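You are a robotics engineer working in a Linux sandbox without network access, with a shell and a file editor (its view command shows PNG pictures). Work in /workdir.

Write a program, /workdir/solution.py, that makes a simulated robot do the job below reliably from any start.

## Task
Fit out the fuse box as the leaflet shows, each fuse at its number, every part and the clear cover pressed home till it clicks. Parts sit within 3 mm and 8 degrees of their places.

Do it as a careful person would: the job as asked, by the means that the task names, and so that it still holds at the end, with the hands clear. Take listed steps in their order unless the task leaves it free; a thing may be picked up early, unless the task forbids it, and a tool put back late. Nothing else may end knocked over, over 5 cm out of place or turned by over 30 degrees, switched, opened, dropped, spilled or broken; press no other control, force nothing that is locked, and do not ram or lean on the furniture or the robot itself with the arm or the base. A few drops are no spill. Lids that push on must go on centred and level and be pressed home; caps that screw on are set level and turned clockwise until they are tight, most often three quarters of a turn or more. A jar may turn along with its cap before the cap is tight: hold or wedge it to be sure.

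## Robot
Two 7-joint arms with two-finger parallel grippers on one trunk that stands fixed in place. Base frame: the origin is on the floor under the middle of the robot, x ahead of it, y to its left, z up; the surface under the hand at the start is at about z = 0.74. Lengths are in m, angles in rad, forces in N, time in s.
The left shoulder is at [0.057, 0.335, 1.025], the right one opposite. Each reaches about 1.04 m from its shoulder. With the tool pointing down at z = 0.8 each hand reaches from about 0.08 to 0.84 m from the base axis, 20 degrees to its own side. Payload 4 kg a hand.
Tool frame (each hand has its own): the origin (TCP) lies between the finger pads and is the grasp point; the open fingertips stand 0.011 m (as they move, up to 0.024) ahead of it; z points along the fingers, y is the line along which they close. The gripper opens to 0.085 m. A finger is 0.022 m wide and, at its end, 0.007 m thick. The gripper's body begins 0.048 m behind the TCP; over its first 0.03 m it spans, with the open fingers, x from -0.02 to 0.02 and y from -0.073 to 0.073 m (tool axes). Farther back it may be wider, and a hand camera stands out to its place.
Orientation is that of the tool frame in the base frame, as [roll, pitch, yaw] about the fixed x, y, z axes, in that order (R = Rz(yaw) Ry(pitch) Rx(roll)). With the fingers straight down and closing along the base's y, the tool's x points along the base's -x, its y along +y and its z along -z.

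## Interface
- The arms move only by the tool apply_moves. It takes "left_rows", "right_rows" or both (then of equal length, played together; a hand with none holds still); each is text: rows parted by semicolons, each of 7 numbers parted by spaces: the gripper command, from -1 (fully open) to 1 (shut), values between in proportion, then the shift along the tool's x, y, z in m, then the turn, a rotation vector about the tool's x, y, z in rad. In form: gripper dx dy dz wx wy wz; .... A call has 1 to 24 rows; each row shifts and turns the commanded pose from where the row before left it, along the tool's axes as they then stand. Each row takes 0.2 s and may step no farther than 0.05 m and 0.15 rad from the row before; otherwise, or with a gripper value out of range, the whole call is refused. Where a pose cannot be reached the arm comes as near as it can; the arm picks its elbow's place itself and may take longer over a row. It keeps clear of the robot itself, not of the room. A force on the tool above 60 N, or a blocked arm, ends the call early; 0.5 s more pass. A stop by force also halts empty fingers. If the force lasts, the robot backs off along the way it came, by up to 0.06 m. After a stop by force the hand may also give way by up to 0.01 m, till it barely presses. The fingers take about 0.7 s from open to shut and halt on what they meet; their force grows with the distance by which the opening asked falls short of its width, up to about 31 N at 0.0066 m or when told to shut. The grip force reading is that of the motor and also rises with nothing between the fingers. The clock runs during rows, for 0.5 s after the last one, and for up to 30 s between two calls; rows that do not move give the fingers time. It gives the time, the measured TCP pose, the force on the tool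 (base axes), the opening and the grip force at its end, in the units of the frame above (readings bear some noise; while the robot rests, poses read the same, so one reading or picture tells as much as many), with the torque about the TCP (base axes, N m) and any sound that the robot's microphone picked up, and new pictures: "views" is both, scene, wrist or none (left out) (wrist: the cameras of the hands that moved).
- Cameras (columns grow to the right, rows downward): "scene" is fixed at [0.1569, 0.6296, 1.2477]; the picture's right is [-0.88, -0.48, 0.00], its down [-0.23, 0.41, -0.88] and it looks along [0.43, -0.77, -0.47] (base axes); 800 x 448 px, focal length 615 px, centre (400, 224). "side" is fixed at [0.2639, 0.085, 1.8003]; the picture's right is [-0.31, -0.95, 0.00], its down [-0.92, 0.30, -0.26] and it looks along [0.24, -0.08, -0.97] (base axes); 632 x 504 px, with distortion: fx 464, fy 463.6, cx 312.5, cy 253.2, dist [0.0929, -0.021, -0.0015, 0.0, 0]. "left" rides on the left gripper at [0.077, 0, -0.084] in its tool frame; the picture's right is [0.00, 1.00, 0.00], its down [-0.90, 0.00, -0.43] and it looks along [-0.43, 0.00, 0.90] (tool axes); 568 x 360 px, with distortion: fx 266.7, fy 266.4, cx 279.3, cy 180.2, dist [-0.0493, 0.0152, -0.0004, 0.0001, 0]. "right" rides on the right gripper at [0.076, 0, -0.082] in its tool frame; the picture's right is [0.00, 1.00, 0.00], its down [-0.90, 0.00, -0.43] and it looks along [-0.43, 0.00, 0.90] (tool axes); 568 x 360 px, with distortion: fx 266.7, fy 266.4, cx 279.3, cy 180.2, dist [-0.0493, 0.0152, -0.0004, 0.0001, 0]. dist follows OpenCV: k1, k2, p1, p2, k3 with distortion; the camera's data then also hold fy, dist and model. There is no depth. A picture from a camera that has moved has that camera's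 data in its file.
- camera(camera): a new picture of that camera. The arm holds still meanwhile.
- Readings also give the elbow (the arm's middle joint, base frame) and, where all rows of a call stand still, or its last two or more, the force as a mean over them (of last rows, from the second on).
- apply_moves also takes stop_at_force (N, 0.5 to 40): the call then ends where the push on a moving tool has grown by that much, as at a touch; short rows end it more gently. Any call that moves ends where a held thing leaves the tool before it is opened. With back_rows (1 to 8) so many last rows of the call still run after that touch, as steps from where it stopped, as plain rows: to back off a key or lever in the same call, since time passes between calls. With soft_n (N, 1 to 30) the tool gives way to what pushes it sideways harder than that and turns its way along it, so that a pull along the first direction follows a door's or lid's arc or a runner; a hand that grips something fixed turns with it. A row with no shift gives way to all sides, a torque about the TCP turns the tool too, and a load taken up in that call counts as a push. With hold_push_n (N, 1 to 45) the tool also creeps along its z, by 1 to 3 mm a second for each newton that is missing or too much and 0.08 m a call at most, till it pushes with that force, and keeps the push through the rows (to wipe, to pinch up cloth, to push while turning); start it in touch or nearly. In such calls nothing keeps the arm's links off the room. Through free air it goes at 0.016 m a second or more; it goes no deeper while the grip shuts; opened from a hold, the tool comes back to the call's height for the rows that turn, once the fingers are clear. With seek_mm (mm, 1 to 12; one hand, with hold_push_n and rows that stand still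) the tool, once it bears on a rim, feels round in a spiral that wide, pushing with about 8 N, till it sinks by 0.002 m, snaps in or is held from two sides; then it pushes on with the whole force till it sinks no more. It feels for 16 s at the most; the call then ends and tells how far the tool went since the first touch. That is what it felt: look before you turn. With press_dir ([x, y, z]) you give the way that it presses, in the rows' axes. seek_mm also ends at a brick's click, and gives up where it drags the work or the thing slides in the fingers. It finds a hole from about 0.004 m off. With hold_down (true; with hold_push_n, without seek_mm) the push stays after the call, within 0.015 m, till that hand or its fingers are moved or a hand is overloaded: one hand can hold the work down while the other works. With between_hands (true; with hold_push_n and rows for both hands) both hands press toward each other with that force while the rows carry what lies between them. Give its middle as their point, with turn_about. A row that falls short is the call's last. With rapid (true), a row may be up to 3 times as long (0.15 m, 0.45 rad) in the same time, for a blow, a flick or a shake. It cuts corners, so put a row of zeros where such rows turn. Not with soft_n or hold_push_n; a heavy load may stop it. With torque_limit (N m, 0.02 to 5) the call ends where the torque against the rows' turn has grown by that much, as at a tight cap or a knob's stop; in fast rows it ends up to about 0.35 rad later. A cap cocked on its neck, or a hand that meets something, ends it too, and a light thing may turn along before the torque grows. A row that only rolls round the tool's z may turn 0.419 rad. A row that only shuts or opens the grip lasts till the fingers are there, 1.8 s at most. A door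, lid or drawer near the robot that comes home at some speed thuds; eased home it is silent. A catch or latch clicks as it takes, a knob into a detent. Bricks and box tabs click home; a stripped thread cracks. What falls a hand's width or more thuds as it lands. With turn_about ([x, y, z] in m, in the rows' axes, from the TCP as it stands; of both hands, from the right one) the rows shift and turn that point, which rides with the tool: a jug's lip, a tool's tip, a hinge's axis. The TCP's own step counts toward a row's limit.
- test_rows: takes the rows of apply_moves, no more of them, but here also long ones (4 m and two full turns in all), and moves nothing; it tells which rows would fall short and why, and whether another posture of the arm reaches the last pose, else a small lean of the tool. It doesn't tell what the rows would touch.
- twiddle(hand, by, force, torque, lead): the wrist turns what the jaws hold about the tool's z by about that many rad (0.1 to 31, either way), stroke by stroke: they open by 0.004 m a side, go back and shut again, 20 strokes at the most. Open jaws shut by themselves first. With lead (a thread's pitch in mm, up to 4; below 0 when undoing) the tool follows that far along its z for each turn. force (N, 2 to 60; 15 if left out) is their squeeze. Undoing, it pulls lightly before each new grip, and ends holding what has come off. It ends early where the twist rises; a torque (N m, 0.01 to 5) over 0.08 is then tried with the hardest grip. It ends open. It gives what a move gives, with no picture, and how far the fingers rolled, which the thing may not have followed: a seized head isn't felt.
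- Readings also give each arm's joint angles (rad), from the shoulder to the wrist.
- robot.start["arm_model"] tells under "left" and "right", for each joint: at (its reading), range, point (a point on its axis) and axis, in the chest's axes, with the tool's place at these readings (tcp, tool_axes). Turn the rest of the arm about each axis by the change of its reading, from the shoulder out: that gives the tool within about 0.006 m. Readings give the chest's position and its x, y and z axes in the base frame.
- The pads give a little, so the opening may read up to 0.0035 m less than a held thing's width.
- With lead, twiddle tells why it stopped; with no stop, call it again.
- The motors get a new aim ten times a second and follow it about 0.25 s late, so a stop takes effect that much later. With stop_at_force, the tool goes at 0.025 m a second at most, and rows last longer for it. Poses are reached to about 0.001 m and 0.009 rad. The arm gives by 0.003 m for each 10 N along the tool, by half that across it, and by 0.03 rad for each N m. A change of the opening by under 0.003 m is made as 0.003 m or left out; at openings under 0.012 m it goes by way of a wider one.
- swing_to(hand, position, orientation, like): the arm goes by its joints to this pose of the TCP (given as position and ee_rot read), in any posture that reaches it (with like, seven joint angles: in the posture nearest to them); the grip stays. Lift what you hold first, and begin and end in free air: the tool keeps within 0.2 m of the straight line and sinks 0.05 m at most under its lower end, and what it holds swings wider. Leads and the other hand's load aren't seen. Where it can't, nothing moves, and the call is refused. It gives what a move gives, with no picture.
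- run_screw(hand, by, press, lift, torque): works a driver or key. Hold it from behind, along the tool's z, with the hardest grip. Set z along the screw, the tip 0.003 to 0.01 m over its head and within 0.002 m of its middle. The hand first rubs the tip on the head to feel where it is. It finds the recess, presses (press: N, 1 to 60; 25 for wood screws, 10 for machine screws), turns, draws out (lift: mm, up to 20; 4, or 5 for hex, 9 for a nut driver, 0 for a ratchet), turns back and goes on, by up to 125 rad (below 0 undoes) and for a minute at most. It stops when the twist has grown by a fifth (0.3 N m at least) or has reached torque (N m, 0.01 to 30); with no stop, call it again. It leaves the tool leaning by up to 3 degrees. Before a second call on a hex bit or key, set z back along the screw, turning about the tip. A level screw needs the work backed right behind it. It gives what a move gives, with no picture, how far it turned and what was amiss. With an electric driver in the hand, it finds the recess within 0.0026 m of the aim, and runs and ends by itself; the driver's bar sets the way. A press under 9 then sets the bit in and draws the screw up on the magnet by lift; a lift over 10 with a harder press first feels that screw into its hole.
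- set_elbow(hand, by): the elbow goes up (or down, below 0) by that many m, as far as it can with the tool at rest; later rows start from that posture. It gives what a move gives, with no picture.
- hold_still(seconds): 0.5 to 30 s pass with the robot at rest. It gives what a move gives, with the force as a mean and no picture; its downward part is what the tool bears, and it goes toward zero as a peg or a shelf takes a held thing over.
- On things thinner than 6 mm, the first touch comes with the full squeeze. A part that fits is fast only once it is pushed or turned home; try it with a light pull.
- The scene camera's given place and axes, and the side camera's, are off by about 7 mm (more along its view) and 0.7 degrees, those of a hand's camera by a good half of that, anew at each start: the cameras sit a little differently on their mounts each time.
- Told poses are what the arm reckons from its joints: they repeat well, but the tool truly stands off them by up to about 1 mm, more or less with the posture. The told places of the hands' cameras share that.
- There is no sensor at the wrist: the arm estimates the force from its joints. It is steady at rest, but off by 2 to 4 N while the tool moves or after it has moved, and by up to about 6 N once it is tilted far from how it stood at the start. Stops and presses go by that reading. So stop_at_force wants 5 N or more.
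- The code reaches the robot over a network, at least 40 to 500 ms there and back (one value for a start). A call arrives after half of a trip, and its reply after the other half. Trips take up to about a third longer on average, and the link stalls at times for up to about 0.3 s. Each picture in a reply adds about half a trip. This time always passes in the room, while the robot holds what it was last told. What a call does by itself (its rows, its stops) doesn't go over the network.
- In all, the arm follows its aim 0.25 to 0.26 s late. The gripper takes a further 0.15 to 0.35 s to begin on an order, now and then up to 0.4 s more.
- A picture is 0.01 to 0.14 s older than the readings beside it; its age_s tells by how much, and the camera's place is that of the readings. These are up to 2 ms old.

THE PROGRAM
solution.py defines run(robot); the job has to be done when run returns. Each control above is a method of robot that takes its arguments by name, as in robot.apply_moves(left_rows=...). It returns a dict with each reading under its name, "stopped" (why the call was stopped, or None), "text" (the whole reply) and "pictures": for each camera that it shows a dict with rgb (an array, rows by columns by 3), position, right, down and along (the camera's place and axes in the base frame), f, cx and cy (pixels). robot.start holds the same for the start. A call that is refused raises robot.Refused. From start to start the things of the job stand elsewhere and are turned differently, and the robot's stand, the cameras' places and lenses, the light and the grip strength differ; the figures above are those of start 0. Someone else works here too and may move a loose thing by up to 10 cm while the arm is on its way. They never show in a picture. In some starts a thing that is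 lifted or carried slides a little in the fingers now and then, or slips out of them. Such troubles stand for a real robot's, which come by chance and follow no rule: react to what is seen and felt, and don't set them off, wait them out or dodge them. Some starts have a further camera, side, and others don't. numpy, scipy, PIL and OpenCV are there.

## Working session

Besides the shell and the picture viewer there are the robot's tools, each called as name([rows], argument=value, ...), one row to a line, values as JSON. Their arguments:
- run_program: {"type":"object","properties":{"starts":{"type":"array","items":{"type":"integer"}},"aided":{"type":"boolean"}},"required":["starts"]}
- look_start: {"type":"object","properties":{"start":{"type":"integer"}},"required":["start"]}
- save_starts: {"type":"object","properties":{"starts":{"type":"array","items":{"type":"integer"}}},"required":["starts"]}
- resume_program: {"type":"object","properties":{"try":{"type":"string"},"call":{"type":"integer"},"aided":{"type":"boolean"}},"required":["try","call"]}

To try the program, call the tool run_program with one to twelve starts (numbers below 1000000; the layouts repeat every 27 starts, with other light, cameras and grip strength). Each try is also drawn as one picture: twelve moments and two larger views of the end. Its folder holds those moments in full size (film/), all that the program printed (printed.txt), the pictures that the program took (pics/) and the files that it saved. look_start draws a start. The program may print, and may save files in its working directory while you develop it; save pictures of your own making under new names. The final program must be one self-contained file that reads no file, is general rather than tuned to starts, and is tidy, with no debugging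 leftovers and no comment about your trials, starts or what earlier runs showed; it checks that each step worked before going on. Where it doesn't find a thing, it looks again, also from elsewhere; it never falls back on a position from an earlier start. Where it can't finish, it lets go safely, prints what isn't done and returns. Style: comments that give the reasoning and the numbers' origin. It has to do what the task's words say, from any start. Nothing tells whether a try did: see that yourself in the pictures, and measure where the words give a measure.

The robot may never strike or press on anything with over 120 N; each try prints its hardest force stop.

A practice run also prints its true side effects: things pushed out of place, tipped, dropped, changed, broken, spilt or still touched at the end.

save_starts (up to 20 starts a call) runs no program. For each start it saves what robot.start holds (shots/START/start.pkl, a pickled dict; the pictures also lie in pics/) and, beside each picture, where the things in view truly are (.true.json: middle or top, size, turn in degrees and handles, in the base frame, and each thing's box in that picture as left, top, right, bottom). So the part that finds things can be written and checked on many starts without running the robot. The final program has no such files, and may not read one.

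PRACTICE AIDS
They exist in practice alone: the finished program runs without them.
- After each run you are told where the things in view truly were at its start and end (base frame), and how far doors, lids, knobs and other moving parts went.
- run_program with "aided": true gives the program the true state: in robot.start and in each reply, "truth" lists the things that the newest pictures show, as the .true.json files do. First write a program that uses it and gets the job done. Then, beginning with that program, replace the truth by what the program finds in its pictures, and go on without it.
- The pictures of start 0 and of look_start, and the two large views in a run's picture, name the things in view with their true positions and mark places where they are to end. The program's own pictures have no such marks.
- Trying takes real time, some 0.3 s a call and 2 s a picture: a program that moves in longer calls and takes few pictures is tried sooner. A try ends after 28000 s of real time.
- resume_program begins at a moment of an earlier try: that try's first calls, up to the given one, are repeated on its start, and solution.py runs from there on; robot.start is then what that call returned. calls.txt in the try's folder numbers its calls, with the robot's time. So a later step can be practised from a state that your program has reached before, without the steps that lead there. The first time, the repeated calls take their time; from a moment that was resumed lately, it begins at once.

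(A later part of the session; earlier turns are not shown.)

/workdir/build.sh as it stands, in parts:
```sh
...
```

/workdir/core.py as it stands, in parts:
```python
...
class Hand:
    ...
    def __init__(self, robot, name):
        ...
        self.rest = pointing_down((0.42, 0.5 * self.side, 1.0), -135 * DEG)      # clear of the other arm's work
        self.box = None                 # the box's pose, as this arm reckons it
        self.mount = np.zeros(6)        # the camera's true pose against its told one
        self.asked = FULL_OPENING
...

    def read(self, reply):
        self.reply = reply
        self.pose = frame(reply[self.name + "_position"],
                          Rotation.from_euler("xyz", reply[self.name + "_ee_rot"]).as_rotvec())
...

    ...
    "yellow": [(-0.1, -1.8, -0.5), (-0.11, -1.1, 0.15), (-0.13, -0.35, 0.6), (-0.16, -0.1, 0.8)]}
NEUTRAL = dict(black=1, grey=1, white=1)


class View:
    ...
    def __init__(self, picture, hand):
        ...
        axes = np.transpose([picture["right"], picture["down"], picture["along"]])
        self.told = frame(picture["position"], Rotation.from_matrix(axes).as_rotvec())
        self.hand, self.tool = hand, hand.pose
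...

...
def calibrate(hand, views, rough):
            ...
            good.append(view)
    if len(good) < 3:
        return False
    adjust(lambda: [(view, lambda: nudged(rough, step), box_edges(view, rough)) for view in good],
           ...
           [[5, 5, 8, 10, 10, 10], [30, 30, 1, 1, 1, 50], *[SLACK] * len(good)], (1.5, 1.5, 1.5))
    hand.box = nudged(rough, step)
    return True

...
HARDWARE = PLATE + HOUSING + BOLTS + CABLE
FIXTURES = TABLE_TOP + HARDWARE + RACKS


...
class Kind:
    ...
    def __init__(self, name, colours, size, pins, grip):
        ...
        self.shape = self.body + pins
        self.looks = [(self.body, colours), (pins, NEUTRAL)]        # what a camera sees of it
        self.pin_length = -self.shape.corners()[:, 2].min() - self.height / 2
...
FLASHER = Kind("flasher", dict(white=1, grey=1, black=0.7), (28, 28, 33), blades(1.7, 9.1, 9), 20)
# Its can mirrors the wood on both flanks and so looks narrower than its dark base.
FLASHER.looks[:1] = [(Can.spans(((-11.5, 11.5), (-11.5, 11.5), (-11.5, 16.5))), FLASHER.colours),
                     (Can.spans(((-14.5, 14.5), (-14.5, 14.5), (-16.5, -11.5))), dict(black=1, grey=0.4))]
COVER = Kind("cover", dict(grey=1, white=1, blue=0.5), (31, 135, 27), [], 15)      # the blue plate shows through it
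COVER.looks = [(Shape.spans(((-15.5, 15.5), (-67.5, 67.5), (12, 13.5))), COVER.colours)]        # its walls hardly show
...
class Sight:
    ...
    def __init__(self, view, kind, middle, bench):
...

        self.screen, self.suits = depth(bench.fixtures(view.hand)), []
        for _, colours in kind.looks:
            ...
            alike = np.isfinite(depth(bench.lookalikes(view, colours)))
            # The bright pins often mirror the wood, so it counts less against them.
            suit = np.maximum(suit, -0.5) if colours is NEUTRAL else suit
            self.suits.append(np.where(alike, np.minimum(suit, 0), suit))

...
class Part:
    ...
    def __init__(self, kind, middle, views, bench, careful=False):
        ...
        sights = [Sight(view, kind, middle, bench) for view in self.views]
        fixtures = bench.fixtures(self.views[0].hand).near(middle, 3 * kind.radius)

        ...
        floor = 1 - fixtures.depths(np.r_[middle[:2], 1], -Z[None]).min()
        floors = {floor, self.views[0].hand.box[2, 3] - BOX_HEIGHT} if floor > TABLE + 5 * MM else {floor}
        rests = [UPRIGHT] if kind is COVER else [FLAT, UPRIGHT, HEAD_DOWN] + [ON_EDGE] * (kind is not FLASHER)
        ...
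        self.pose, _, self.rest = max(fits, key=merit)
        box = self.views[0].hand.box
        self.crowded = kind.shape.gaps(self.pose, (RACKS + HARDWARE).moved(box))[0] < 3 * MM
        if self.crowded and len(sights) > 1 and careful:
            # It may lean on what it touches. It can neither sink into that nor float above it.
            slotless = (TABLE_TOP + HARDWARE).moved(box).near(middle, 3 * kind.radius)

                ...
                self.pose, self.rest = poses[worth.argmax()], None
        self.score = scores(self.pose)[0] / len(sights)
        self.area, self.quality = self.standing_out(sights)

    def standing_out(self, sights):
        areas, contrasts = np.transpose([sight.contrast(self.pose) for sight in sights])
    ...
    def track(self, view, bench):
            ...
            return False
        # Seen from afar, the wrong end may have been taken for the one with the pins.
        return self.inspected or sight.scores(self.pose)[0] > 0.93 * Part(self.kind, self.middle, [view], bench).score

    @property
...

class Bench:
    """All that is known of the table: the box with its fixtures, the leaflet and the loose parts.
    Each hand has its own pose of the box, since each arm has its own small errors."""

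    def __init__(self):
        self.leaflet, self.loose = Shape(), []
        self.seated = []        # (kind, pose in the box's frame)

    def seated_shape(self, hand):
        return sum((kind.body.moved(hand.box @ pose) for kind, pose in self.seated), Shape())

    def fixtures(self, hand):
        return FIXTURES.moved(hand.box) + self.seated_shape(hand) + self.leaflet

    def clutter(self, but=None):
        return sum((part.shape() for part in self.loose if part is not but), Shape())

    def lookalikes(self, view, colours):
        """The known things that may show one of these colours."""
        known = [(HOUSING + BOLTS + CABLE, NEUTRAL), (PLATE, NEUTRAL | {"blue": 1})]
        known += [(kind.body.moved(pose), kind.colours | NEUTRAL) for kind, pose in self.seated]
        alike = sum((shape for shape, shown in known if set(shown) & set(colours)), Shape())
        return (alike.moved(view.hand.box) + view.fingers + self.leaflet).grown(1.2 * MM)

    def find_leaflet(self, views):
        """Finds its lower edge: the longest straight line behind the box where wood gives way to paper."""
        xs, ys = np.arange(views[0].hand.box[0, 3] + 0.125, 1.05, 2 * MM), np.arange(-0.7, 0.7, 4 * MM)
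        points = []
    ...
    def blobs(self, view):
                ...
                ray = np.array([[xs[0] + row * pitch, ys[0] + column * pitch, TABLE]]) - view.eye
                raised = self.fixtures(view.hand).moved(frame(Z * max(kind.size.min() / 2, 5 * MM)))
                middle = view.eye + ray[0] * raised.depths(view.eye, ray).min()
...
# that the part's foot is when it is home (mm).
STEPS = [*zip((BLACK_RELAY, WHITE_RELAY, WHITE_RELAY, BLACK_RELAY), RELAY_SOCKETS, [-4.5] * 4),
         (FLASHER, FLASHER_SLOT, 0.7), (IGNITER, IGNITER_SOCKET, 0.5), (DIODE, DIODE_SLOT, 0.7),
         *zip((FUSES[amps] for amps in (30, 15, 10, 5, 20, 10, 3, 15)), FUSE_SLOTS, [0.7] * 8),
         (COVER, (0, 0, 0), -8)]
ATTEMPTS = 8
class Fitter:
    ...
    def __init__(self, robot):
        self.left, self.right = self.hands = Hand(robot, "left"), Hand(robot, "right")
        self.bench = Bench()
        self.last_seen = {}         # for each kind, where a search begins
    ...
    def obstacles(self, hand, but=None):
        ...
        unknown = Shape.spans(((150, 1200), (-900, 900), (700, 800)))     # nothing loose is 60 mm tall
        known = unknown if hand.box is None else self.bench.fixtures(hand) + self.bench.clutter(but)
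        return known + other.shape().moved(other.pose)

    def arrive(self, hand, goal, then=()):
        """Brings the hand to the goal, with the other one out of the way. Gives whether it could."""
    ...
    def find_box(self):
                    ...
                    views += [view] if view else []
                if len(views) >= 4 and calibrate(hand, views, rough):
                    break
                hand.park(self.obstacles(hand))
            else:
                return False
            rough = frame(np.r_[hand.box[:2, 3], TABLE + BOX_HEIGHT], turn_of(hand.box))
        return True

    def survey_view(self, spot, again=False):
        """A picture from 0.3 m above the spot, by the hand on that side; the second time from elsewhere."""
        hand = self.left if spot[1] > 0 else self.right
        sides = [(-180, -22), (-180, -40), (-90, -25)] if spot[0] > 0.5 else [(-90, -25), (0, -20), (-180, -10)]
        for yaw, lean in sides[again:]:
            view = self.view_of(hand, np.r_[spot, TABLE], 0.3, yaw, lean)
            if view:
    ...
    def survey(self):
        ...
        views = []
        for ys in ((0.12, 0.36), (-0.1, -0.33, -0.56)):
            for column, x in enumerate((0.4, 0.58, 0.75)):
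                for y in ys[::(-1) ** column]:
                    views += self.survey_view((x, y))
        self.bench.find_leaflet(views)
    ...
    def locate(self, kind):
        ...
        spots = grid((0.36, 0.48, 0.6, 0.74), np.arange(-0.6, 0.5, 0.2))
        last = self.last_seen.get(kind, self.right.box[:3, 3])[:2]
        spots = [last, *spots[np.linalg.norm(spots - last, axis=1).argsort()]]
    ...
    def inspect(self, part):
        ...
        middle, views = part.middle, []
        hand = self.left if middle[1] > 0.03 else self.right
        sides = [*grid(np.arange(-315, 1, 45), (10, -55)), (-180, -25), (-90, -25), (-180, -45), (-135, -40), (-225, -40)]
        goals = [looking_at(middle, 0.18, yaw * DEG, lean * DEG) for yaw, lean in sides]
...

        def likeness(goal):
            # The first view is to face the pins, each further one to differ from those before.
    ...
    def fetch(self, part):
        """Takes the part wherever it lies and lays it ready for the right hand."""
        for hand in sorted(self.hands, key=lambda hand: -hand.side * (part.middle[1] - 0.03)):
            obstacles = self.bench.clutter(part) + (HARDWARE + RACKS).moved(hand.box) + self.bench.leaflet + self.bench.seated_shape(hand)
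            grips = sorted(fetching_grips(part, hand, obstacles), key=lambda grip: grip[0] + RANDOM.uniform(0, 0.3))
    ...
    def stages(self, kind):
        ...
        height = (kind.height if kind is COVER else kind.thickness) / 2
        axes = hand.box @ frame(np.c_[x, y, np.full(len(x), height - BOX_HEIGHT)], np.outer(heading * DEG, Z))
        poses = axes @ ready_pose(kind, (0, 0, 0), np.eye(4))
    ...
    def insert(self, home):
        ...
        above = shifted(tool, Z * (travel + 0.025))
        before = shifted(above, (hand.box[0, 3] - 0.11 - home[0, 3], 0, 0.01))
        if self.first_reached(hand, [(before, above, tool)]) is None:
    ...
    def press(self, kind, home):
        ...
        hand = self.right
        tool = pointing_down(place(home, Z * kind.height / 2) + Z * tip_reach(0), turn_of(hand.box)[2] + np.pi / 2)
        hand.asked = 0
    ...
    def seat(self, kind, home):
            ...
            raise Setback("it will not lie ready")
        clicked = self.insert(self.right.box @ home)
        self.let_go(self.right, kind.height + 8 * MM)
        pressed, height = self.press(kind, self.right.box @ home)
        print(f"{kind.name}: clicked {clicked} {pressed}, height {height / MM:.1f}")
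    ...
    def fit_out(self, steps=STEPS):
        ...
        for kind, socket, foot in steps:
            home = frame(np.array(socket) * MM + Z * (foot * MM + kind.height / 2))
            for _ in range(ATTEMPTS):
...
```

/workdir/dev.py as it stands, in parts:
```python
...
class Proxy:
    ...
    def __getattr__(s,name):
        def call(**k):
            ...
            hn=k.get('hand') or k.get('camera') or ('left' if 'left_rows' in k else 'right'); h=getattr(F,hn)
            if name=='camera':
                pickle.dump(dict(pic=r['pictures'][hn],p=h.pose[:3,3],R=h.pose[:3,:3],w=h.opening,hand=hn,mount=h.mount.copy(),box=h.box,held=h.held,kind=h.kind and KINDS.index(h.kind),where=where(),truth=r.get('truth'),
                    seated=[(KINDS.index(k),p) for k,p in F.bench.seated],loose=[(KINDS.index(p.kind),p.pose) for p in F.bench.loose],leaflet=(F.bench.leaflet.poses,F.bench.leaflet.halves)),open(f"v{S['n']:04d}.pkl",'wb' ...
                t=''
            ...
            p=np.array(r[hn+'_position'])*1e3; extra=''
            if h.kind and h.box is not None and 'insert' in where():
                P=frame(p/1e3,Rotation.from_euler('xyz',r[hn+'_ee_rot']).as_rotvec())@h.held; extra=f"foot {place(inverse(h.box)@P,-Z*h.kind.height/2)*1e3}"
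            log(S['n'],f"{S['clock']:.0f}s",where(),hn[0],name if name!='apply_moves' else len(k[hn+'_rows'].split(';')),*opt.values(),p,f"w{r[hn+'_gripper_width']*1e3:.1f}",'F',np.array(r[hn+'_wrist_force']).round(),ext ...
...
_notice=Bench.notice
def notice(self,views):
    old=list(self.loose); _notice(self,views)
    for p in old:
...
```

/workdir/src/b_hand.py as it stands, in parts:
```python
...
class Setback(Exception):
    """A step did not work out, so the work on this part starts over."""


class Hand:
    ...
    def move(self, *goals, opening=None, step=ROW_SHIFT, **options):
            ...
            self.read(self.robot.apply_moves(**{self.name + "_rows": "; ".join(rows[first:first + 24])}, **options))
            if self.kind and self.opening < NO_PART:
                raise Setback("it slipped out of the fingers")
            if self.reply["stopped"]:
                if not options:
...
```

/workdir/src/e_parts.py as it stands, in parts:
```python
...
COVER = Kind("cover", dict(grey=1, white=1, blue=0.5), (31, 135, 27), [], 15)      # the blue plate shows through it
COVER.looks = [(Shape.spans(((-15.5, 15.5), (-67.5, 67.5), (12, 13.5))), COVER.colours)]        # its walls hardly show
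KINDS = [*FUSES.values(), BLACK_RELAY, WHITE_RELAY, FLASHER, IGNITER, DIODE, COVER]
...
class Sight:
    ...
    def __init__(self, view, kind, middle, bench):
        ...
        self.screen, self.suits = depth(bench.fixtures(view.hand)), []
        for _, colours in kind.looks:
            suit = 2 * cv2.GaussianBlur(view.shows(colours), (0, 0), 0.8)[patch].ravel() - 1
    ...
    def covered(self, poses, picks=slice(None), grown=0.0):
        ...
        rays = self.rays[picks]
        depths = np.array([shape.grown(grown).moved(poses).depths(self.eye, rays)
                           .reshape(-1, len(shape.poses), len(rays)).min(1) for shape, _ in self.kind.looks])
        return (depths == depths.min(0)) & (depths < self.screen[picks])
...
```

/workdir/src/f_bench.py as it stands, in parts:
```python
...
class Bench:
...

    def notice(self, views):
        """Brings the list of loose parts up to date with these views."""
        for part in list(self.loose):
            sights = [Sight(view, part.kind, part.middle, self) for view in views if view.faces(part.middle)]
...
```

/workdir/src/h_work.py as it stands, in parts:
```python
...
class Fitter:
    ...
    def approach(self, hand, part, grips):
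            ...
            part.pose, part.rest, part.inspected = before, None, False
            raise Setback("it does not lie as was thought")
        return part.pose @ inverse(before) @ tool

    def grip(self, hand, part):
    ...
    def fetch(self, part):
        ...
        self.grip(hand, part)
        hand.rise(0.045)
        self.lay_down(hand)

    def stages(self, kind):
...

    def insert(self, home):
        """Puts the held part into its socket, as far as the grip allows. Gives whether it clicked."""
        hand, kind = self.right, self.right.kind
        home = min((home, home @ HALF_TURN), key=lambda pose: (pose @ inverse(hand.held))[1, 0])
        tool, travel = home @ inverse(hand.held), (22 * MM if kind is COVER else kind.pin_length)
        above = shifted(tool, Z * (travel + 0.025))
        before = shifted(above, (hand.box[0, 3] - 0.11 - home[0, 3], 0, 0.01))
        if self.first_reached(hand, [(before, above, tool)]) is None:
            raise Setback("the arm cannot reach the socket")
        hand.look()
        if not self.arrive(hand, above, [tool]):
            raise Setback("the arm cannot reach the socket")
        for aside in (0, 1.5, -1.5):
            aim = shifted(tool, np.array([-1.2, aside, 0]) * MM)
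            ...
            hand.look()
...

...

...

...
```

View /workdir/tmp/a.png

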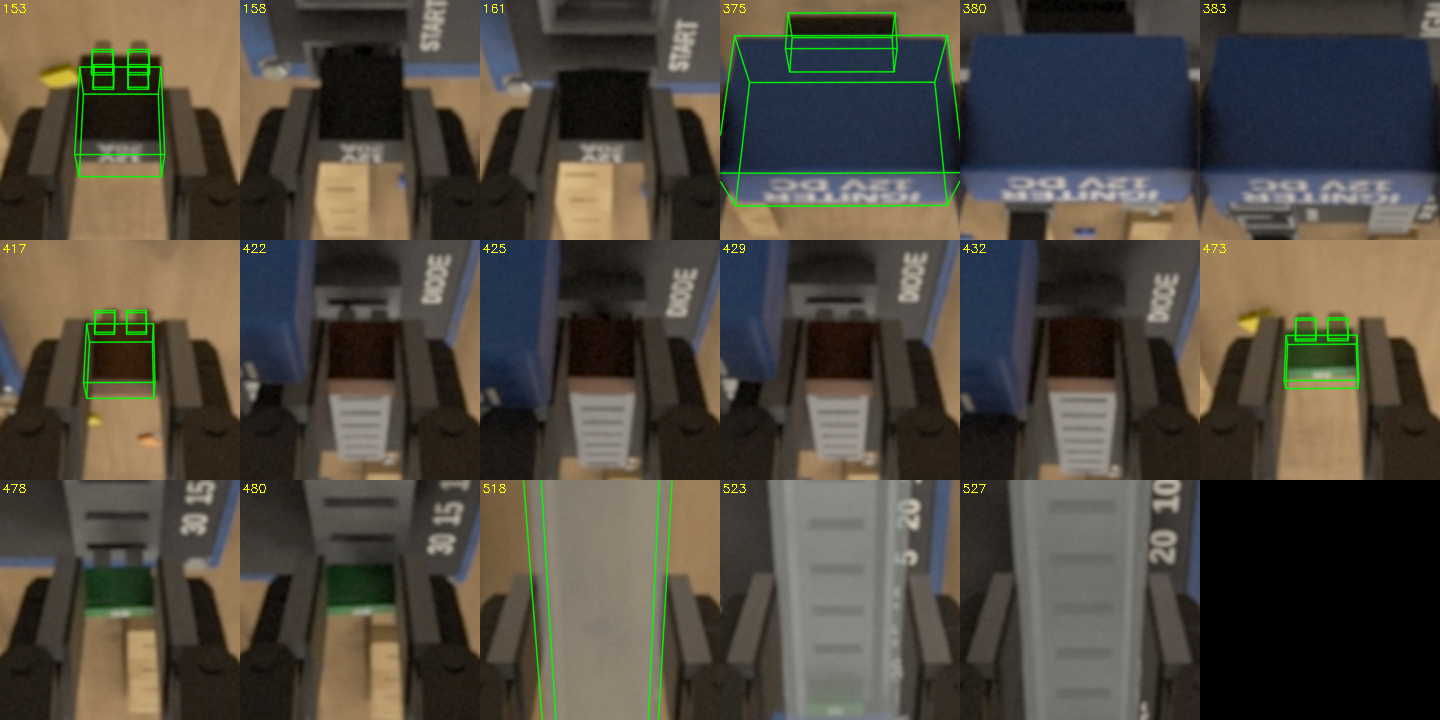

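```bash
cd /workdir && python - <<'E'
import re
def edit(p,*pairs):
    s=open(p).read()
    for a,b in pairs:
        assert a in s,(p,a)
        s=s.replace(a,b)
    open(p,'w').write(s)
edit('src/b_hand.py',
("""        self.box = None                 # the box's pose, as this arm reckons it
""","""        self.bias = np.zeros(3)         # by how much this arm's reckoning differs from the right one's
"""),
("""frame(reply[self.name + "_position"],""","""frame(reply[self.name + "_position"] - self.bias,"""))
edit('src/c_see.py',('frame(picture["position"], Rot','frame(picture["position"] - hand.bias, Rot'),
("NEUTRAL = dict(black=1, grey=1, white=1)\n","NEUTRAL = dict(black=1, grey=1, white=1)\nMETAL = NEUTRAL | dict(wood=0.25)       # bright pins often mirror the wood\n"))
edit('src/d_box.py',("""    Gives whether enough views fitted.\"\"\"""","""    Gives the box's pose, or None where too few views fitted.\"\"\""""),
("""    if len(good) < 3:
        return False""","""    if len(good) < 4:
        return None"""),("""    hand.box = nudged(rough, step)
    return True""","""    return nudged(rough, step)"""))
edit('src/e_parts.py',("(pins, NEUTRAL)]","(pins, METAL)]"),
("""# Its can mirrors the wood on both flanks and so looks narrower than its dark base.
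FLASHER.looks[:1] = [(Can.spans(((-11.5, 11.5), (-11.5, 11.5), (-11.5, 16.5))), FLASHER.colours),
                     (Can.spans(((-14.5, 14.5), (-14.5, 14.5), (-16.5, -11.5))), dict(black=1, grey=0.4))]
""","""# Its can mirrors the wood on its top and on both flanks, so that it looks narrower than its black base.
FLASHER.looks = [(Can.spans(((-11.5, 11.5), (-11.5, 11.5), (-11.5, 16.4))), FLASHER.colours),
                 (Can.spans(((-11.5, 11.5), (-11.5, 11.5), (16.4, 16.5))), NEUTRAL | dict(wood=0.5)),
                 (Can.spans(((-14.5, 14.5), (-14.5, 14.5), (-16.5, -11.5))), dict(black=1, grey=0.3)),
                 (FLASHER.looks[1][0], METAL | dict(black=0.55, wood=0.35))]
"""),
("bench.fixtures(view.hand)), []","bench.fixtures()), []"),
("""            # The bright pins often mirror the wood, so it counts less against them.
            suit = np.maximum(suit, -0.5) if colours is NEUTRAL else suit
""",""),
("bench.fixtures(self.views[0].hand).near","bench.fixtures().near"),
("self.views[0].hand.box[2, 3] - BOX_HEIGHT}","bench.table}"),
("        box = self.views[0].hand.box\n",""),
("(RACKS + HARDWARE).moved(box))","(RACKS + HARDWARE).moved(bench.box))"),
("(TABLE_TOP + HARDWARE).moved(box)","(TABLE_TOP + HARDWARE).moved(bench.box)"),
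("""        self.score = scores(self.pose)[0] / len(sights)
""","""        if kind is FLASHER and careful:
            self.find_roll(sights)
        self.score = scores(self.pose)[0] / len(sights)
"""),
("""    def standing_out(self, sights):""","""    def find_roll(self, sights):
        \"\"\"Turns the flasher about its axis till its blades fit. Each view may be shifted a little by itself.\"\"\"
        shifts = frame(grid(*[(-0.7 * MM, 0, 0.7 * MM)] * 2, [0]))
        foot = place(self.pose, -Z * self.kind.height / 2)
        for rolls in (np.arange(-90, 90, 10), np.arange(-12, 13, 2)):
            poses, total = self.pose @ frame(turn=np.outer(rolls * DEG, Z)), 0
            for sight in sights:
                picks = np.linalg.norm(np.cross(unit(sight.rays), foot - sight.eye), axis=1) < 15 * MM
                if picks.any():
                    total = total + np.max([sight.scores(shift @ poses, picks) for shift in shifts], 0)
            self.pose = poses[np.convolve(np.pad(total, 1, "edge"), (1, 2, 1), "valid").argmax()]

    def standing_out(self, sights):"""),
("""        # Seen from afar, the wrong end may have been taken for the one with the pins.
        return self.inspected or sight.scores(self.pose)[0] > 0.93 * Part(self.kind, self.middle, [view], bench).score
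""","""        if self.inspected or self.kind is COVER:
            return True
        # Seen from afar, the wrong side may have been taken for the one with the pins.
        turned = frame(self.middle, np.outer((1, 2, 3), Z * np.pi / 2)) @ shifted(self.pose, -self.middle)
        rivals = np.array([polish([sight], pose, np.eye(4), [1.5, 1.5, 0, 0, 0, 1], 4) for pose in turned])
        return sight.scores(self.pose)[0] > 0.97 * sight.scores(rivals).max()
"""))
s=open('src/f_bench.py').read()
i,j=s.index('class Bench'),s.index('    def clutter')
s=s[:i]+'''class Bench:
    """All that is known of the table: the box with its fixtures, the leaflet and the loose parts."""

    def __init__(self, box):
        self.box, self.table = box, box[2, 3] - BOX_HEIGHT
        self.leaflet, self.loose = Shape(), []
        self.seated = []        # (kind, pose)

    def furniture(self):
        """All that stays in place on the table."""
        return sum((kind.body.moved(pose) for kind, pose in self.seated), (HARDWARE + RACKS).moved(self.box)) + self.leaflet

    def fixtures(self):
        return self.furniture() + TABLE_TOP.moved(self.box)

'''+s[j:]
open('src/f_bench.py','w').write(s)
edit('src/f_bench.py',("known = [(HOUSING + BOLTS + CABLE, NEUTRAL), (PLATE, NEUTRAL | {\"blue\": 1})]","known = [((HOUSING + BOLTS + CABLE).moved(self.box), NEUTRAL), (PLATE.moved(self.box), NEUTRAL | dict(blue=1))]"),
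("(alike.moved(view.hand.box) + view","(alike + view"),("views[0].hand.box[0, 3]","self.box[0, 3]"),("self.fixtures(view.hand)","self.fixtures()"))
edit('src/d_box.py',("FIXTURES = TABLE_TOP + HARDWARE + RACKS\n",""))
s=open('src/h_work.py').read()
s=s.replace("self.bench.clutter(part) + (HARDWARE + RACKS).moved(hand.box) + self.bench.leaflet + self.bench.seated_shape(hand)","self.bench.clutter(part) + self.bench.furniture()")
s=s.replace("(HARDWARE + RACKS).moved(hand.box) + self.bench.leaflet","self.bench.furniture()").replace("(HARDWARE + RACKS).moved(hand.box)","self.bench.furniture()")
s=s.replace("self.bench.fixtures(hand)","self.bench.fixtures()").replace("hand.box[2, 3] - BOX_HEIGHT","self.bench.table")
open('src/h_work.py','w').write(s)
edit('src/h_work.py',("self.bench = Bench()","self.bench = None"),("unknown if hand.box is None","unknown if self.bench is None"),
("""                if len(views) >= 4 and calibrate(hand, views, rough):
                    break
""","""                box = calibrate(hand, views, rough)
                if box is not None:
                    break
"""),
("""            rough = frame(np.r_[hand.box[:2, 3], TABLE + BOX_HEIGHT], turn_of(hand.box))
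""","""            self.bench = self.bench or Bench(box)
            rough = frame(np.r_[box[:2, 3], TABLE + BOX_HEIGHT], turn_of(box))
            hand.bias = box[:3, 3] - self.bench.box[:3, 3]
            hand.read(hand.reply)
"""),
("self.last_seen.get(kind, self.right.box[:3, 3])","self.last_seen.get(kind, self.bench.box[:3, 3])"),
("axes = hand.box @ frame","axes = self.bench.box @ frame"),("hand.box[0, 3] - 0.11","self.bench.box[0, 3] - 0.11"),("turn_of(hand.box)[2]","turn_of(self.bench.box)[2]"),
("self.insert(self.right.box @ home)","self.insert(home)"),("self.press(kind, self.right.box @ home)","self.press(kind, home)"),
("home = frame(np.array(socket)","home = self.bench.box @ frame(np.array(socket)"),
("[-4.5] * 4","[-4.4] * 4"),("(IGNITER, IGNITER_SOCKET, 0.5), (DIODE, DIODE_SLOT, 0.7)","(IGNITER, IGNITER_SOCKET, 2), (DIODE, DIODE_SLOT, 2)"),("(0, 0, 0), -8)","(0, 0, 0), -6.5)"),
("        hand = self.left if middle[1] > 0.03 else self.right\n        sides = [*grid","        hand = self.hands_for(middle)[0]\n        sides = [*grid"),
("for hand in sorted(self.hands, key=lambda hand: -hand.side * (part.middle[1] - 0.03)):","for hand in self.hands_for(part.middle):"),
("    def arrive(self","""    def hands_for(self, point):
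        \"\"\"Both hands, the better one for this point first. The right one does all that it reaches with ease.\"\"\"
        easy = np.linalg.norm((point - self.right.shoulder)[:2]) < 0.62
        return (self.right, self.left) if easy or point[1] < 0 else (self.left, self.right)

    def arrive(self"""),
("        def likeness(goal):","""        if part.kind is FLASHER:        # its blades show from that end and from the sides only
            goals = [goal for goal in goals if (goal @ CAMERA)[:3, 2] @ part.pose[:3, 2] > -0.25]

        def likeness(goal):"""),
("view = self.view_of(hand, np.r_[spot, TABLE], 0.3, yaw, lean)","view = self.view_of(hand, np.r_[spot, TABLE], 0.3, yaw, lean)"),
("hand = self.left if spot[1] > 0 else self.right","hand = self.hands_for(np.r_[spot, TABLE])[0]"),
("for ys in ((0.12, 0.36), (-0.1, -0.33, -0.56)):\n            for column, x in enumerate((0.4, 0.58, 0.75)):\n                for y in ys[::(-1) ** column]:\n                    views += self.survey_view((x, y))",
 "for spot in ((0.58, 0.12), (0.75, 0.12), (0.75, 0.36), (0.58, 0.36), (0.4, 0.36), (0.4, 0.12), (0.4, -0.1), (0.4, -0.33),\n                     (0.4, -0.56), (0.58, -0.56), (0.75, -0.56), (0.75, -0.33), (0.58, -0.33), (0.58, -0.1), (0.75, -0.1)):\n            views += self.survey_view(spot)"),
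)
s=open('dev.py').read()
s=s.replace("box=h.box,","box=F.bench and F.bench.box,bias=h.bias,").replace("for k,p in F.bench.seated],","for k,p in B.seated],").replace("for p in F.bench.loose],leaflet=(F.bench.leaflet.poses,F.bench.leaflet.halves))","for p in B.loose],leaflet=(B.leaflet.poses,B.leaflet.halves))")
s=s.replace("            if name=='camera':\n","            if name=='camera':\n                B=F.bench or Bench(np.eye(4))\n").replace("h.kind and h.box is not None and","h.kind and").replace("inverse(h.box)","inverse(F.bench.box)")
open('dev.py','w').write(s)
s=open('xl.py').read()
s=s.replace("s.name=name;","s.name=name; s.bias=np.zeros(3);").replace("h.box=d['box']\n","h.box=d['box']; h.bias=d.get('bias',h.bias)\n").replace("B=Bench(); B.seated=[(KINDS[k],p) for","B=Bench(v.hand.box); B.seated=[(KINDS[k],p if 'bias' in v.d else B.box@p) for")
open('xl.py','w').write(s)
E
./build.sh; grep -n "hand.box\|right.box" core.py; python - <<'E'
from xl import *
ims=[]
def show(p,vs):
    for v in vs: ims.append(lab(crop(v,place(p.pose,-Z*.012),32,3,[FLASHER.looks[3][0].moved(p.pose)]),f"{np.arcsin(p.pose[2,0]*np.sign(p.pose[2,1]))/DEG:.0f}"))
for ns in ([174,177,180],[200,204,207],[200,207,235],[215,221,235],[229,221,235]):
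    V=[load('026',n) for n in ns]; B=bench_of(V[0]); c=np.array([.423,-.184,.754] if ns[0]<190 else [.395,.022,.754]); t0=time.time()
    p=Part(FLASHER,c,V,B,True); print(p.middle*1e3,ctr(p)*1e3,np.arcsin(p.pose[2,0]*np.sign(p.pose[2,1]))/DEG,turn_of(level_axes(p.pose))[2]/DEG,p.quality,time.time()-t0,end=' | ')
    if ns[0]>190: b=p.pose; print(p.track(load('026',211),B),(p.middle-b[:3,3])*1e3)
for s in SS:
    i,t=[(i,t) for i,t in enumerate(truth(s)) if 'flasher' in t['name']][0]; c=np.array(t['centre'])
    vs=[v for v in views(s,'p*') if v.hand.name=='right' and v.faces(c) and v.sees(c+grid([-.02,.02],[-.02,.02],[0])).all() and np.linalg.norm(v.eye-c)<.25]
    B=Bench(vs[0].hand.box); p=Part(FLASHER,c,vs,B,True); print(s,(ctr(p)-c)*1e3,round(p.quality,2),end='; ')
    show(p,sorted(p.views,key=lambda v:-unit(c-v.eye)@p.pose[:3,2])[:2])
save('tmp/a.png',tile(ims,8))
E
```

```text
[ 421.7  -185.2   753.77] [ 423.67 -181.16  753.69] -4.858637872723376 -26.043513794245033 0.8422333350805805 1.4394996166229248 | [395.08  22.22 753.63] [395.03  26.72 753.58] 5.2700846545002635 0.6810551890758435 0.8610051734395014 1.450343370437622 | True [-0.45  3.13  0.  ]
[394.57  22.13 753.63] [394.57  26.63 753.63] 11.213309317572671 -0.04685364086205696 0.8442583350862337 1.3822927474975586 | True [-0.    3.32  0.  ]
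[394.6   22.03 753.63] [394.57  26.53 753.62] 11.727394028746325 0.3068480130100641 0.8454463782878132 1.3481597900390625 | True [ 0.06  3.34 -0.  ]
[394.59  21.89 753.63] [394.55  26.39 753.62] 2.065493835774114 0.5343700084149746 0.8448674301387777 1.4058408737182617 | True [-0.31  3.27  0.  ]
1 [ 0.52 -0.6  -1.32] 0.92; 2 [-0.4  -1.61 -0.79] 0.9; 6 [-0.18  0.89  0.1 ] 0.88; 7 [ 2.23  1.13 -0.52] 0.94; 9 [-0.56 -2.6  -0.67] 0.9; 11 [ 0.25 -0.13  1.3 ] 0.84; 14 [ 1.02 -0.12 -1.71] 0.96; 15 [-0.11  2.2  -0.95] 0.96; 20 [-1.26  1.91  0.05] 0.8; 23 [0.51 0.09 0.03] 0.89; 26 [-0.69  1.47  0.35] 0.89; 
```

View /workdir/tmp/a.png

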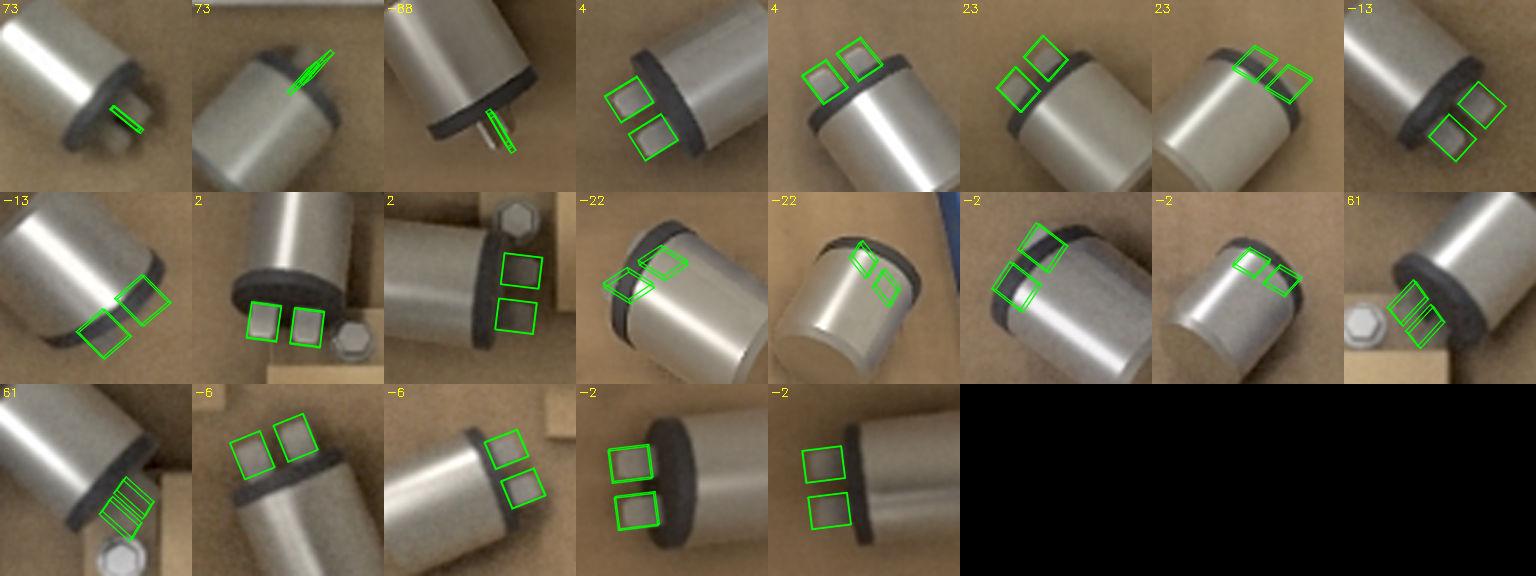

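```bash
cd /workdir && cat > ed.py <<'E'
def edit(p,*pairs):
    p='/workdir/src/'+p if '/' not in p else p
    s=open(p).read()
    for a,b in pairs:
        assert a in s,(p,a)
        s=s.replace(a,b)
    open(p,'w').write(s)
def swap(p,start,end,new):
    p='/workdir/src/'+p; s=open(p).read(); i=s.index(start); j=s.index(end,i) if end else len(s)
    open(p,'w').write(s[:i]+new+s[j:])
E
python - <<'E'
from ed import *
edit('e_parts.py',
("self.looks = [(self.body, colours), (pins, METAL)]        # what a camera sees of it","self.looks = [(self.body, colours, 0), (pins, METAL, 0)]      # what a camera sees: shape, colours, how much higher"),
("COVER.colours)]","COVER.colours, 0)]"),("for _, colours in kind.looks:","for _, colours, _ in kind.looks:"),
("shape.grown(grown).moved(poses).depths(self.eye, rays)","shape.grown(grown).moved(shifted(poses, Z * lift)).depths(self.eye, rays)"),("for shape, _ in self.kind.looks","for shape, _, lift in self.kind.looks"))
swap('e_parts.py',"# Its can mirrors","COVER = ",'''# Its can mirrors the wood, but for a band of 45 degrees to either side of the top. From any side that
# band looks like a thinner can (radius times sin 45), which lies a third of the radius higher.
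FLASHER.looks = [(Can.spans(((-10.5, 10.5), (-10.5, 10.5), (-11.5, 16))), FLASHER.colours, 4 * MM),
                 (Can.spans(((-14, 14), (-14, 14), (16, 16.5))), NEUTRAL | dict(wood=0.5), 0),
                 (Can.spans(((-14.5, 14.5), (-14.5, 14.5), (-16.5, -11.5))), dict(black=1, grey=0.3), 0),
                 (FLASHER.looks[1][0], METAL | dict(black=0.55, wood=0.35), 0)]
''')
swap('h_work.py',"    def insert(self","    def seat(self",'''    def insert(self, home):
        """Puts the held part into its socket, as far as the grip allows. Gives whether it clicked."""
        hand, kind = self.right, self.right.kind
        travel = 22 * MM if kind is COVER else kind.pin_length
        # Of the two ways round, the one with the camera to the right and toward the robot comes first.
        tools = sorted((pose @ inverse(hand.held) for pose in (home, home @ HALF_TURN)), key=lambda tool: tool[:2, 0].sum())
        tools = [tool for tool in tools if HAND_BODY.gaps(tool, self.obstacles(hand))[0] > MM]
        back = np.array([self.bench.box[0, 3] - 0.11 - home[0, 3], 0, travel + 0.035])
        number = self.first_reached(hand, [(shifted(tool, back), tool) for tool in tools])
        if number is None:
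            raise Setback("the arm cannot reach the socket")
        tool = tools[number]
        hand.look()
        if not self.arrive(hand, shifted(tool, Z * (travel + 0.025)), [tool]):
            raise Setback("the arm cannot reach the socket")

        def turned(pose, angle):
            return frame(home[:3, 3], Z * angle * DEG) @ shifted(pose, -home[:3, 3])

        def is_in():
            return hand.pose[2, 3] < tool[2, 3] + 2.5 * MM

        for aside in (0, 1.5, -1.5):
            aim = shifted(tool, np.array([-1.2, aside, 0]) * MM)
            hand.move(shifted(aim, Z * (travel + 2.5 * MM)), step=0.01)
            hand.move(shifted(aim, Z * (travel + 2.5 * MM)))
            hand.look()
            clicked = hand.push(14)
            for turn in (0, 4, 4, -12, -4) if kind is FLASHER else (0,):
                if not clicked and not is_in():
                    clicked = hand.push(14, *[shifted(turned(hand.pose, turn), X * x * MM) for x in (-2.5, 2.5, 0)])
            if not clicked and hand.pose[2, 3] < tool[2, 3] + travel / 2:
                clicked = hand.push(24)
            if clicked or is_in():
                return clicked
            hand.look()
            hand.move(shifted(aim, Z * (travel + 0.015)))
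        hand.move(shifted(tool, Z * back[2]), shifted(tool, back))
        raise Setback("it does not go in")

    def press(self, kind, home, clicked):
        """Presses on the part's top with the shut fingertips. Gives whether it clicked, and how far the top is above home."""
        hand = self.right
        tool = pointing_down(place(home, Z * kind.height / 2) + Z * (tip_reach(0) - 1.4 * MM), turn_of(self.bench.box)[2] + np.pi / 2)
        hand.asked = 0
        hand.move(*sweep(hand.pose, shifted(tool, Z * 0.025)))
        hand.move(shifted(tool, Z * 0.008))
        clicked = hand.push(16) or clicked or hand.push(30)
        height = hand.pose[2, 3] - tool[2, 3]
        hand.rise(0.055)
        return clicked, height

''')
edit('h_work.py',("self.press(kind, home)","self.press(kind, home, clicked)"),
("        hand.rise(0.045)\n        return True","        hand.rise(0.045)\n        hand.look()\n        return True"),
("""            raise Setback("it does not lie as was thought")
""","""            raise Setback("it does not lie as was thought")
"""))
E
./build.sh; python - <<'E'
from xl import *
for ns in ([174,177,180],[200,204,207],[200,207,235],[215,221,235],[229,221,235]):
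    V=[load('026',n) for n in ns]; B=bench_of(V[0]); c=np.array([.423,-.184,.754] if ns[0]<190 else [.395,.022,.754]); t0=time.time()
    p=Part(FLASHER,c,V,B,True); print(ctr(p)*1e3,round(np.arcsin(p.pose[2,0]*np.sign(p.pose[2,1]))/DEG),round(turn_of(level_axes(p.pose))[2]/DEG,1),round(p.quality,2),end=' | ')
    if ns[0]>190: b=p.pose; print(p.track(load('026',211),B),(p.middle-b[:3,3])*1e3)
for s in SS:
    i,t=[(i,t) for i,t in enumerate(truth(s)) if 'flasher' in t['name']][0]; c=np.array(t['centre'])
    vs=[v for v in views(s,'p*') if v.hand.name=='right' and v.faces(c) and v.sees(c+grid([-.02,.02],[-.02,.02],[0])).all() and np.linalg.norm(v.eye-c)<.25]
    B=Bench(vs[0].hand.box); p=Part(FLASHER,c,vs,B,True); q=Part(FLASHER,c,views(s,'sv_r*'),B); print(s,(ctr(p)-c)*1e3,round(p.quality,2),(ctr(q)-c)*1e3,round(q.quality,2))
for a,b in((122,126),(347,351)):
    v=load('026',a); B=bench_of(v); k=BLACK_RELAY if a<200 else IGNITER; w=load('026',b); c=[p for p in bench_of(w).loose if p.kind is k and abs(p.middle[0]-.397)<.01 and p.middle[1]>-.2][0].middle
    p=Part(k,c,[v],B); print(p.track(w,B))
E
```

```text
[ 424.03 -181.93  753.59] -4 -23.1 0.91 | [394.68  26.71 753.63] 13 -0.2 0.92 | True [-0.1   0.15 -0.  ]
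[394.55  26.73 753.63] 13 0.9 0.93 | True [-0.14  0.15 -0.  ]
[394.63  26.82 753.62] 8 0.8 0.93 | True [-0.05 -0.24 -0.  ]
[394.52  26.85 753.63] 8 0.0 0.93 | True [0.1  0.03 0.  ]
1 [ 0.71 -1.37 -0.59] 0.96 [-1.05  0.3   6.34] 0.68
2 [-0.03 -1.26 -0.91] 0.94 [-0.44 -0.77 -0.89] 0.94
6 [-0.89  0.28  0.1 ] 0.92 [-0.84  0.74  0.11] 0.93
7 [ 1.23  0.53 -0.52] 0.96 [ 2.19  1.73 -0.04] 0.92
9 [-1.19 -1.8  -0.67] 0.95 [-1.01 -1.49 -0.67] 0.93
11 [ 0.31 -0.58  0.88] 0.87 [ 0.49  0.03 -3.47] 0.86
14 [-0.72 -1.06 -0.64] 0.97 [-0.75  0.17 -0.4 ] 0.93
15 [ 0.2   0.2  -0.27] 0.97 [ 0.46  0.61 -0.6 ] 0.97
20 [-1.28  1.25 -0.56] 0.82 [-1.03  1.28 -2.91] 0.74
23 [ 0.45 -0.23  0.03] 0.92 [ 1.1   0.86 -0.02] 0.94
26 [-0.91  1.3   0.29] 0.93 [-1.37  2.53  0.33] 0.9
True
False
```

```bash
cd /workdir && python - <<'E'
from ed import *
edit('e_parts.py',("""        return sight.scores(self.pose)[0] > 0.97 * sight.scores(rivals).max()
""","""        sights = [sight] + [Sight(earlier, self.kind, self.middle, bench) for earlier in self.views]
        own, *others = sum(sight.scores(np.r_[[self.pose], rivals]) for sight in sights)
        return own > 0.98 * max(others)
"""))
edit('b_hand.py',('''    """A step did not work out, so the work on this part starts over."""
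''','''    """A step did not work out, so the work on this part starts over. The part is likely near the place, if one is given."""

    def __init__(self, message, place=None):
        super().__init__(message)
        self.place = place
'''),
("""            if self.kind and self.opening < NO_PART:
                raise Setback("it slipped out of the fingers")
""","""            if self.kind and (self.opening < NO_PART or "left the tool" in str(self.reply["stopped"])):
                self.kind = self.held = None
                raise Setback("it slipped out of the fingers", self.pose[:3, 3])
"""))
edit('h_work.py',("""            if hand.kind and hand.opening < NO_PART:
                self.last_seen[hand.kind] = hand.pose[:3, 3]
                hand.kind = hand.held = None
""",""),("""                    print(f"{kind.name}: {setback}")
""","""                    print(f"{kind.name}: {setback}")
                    if setback.place is not None:
                        self.last_seen[kind] = setback.place
"""),
("""        return part.pose @ inverse(before) @ tool
""","""        self.bench.notice([view], part)        # its neighbours may have been moved
        return part.pose @ inverse(before) @ tool
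"""))
edit('f_bench.py',("def notice(self, views):","def notice(self, views, but=None):"),("for part in list(self.loose):","for part in [part for part in self.loose if part is not but]:"))
edit('/workdir/dev.py',("def notice(self,views):","def notice(self,views,*a):"),("_notice(self,views)","_notice(self,views,*a)"))
E
./build.sh; python - <<'E'
from xl import *
for a,b in((122,126),(347,351)):
    v=load('026',a); B=bench_of(v); k=BLACK_RELAY if a<200 else IGNITER; w=load('026',b); c=[p for p in bench_of(w).loose if p.kind is k and abs(p.middle[0]-.397)<.01 and p.middle[1]>-.2][0].middle
    p=Part(k,c,[v],B); print(p.track(w,B))
E
cat > solution.py <<'E'
import sys; sys.path.insert(0,'/workdir')
import dev
def run(robot): dev.main(robot)
E
```

```text
True
True
```

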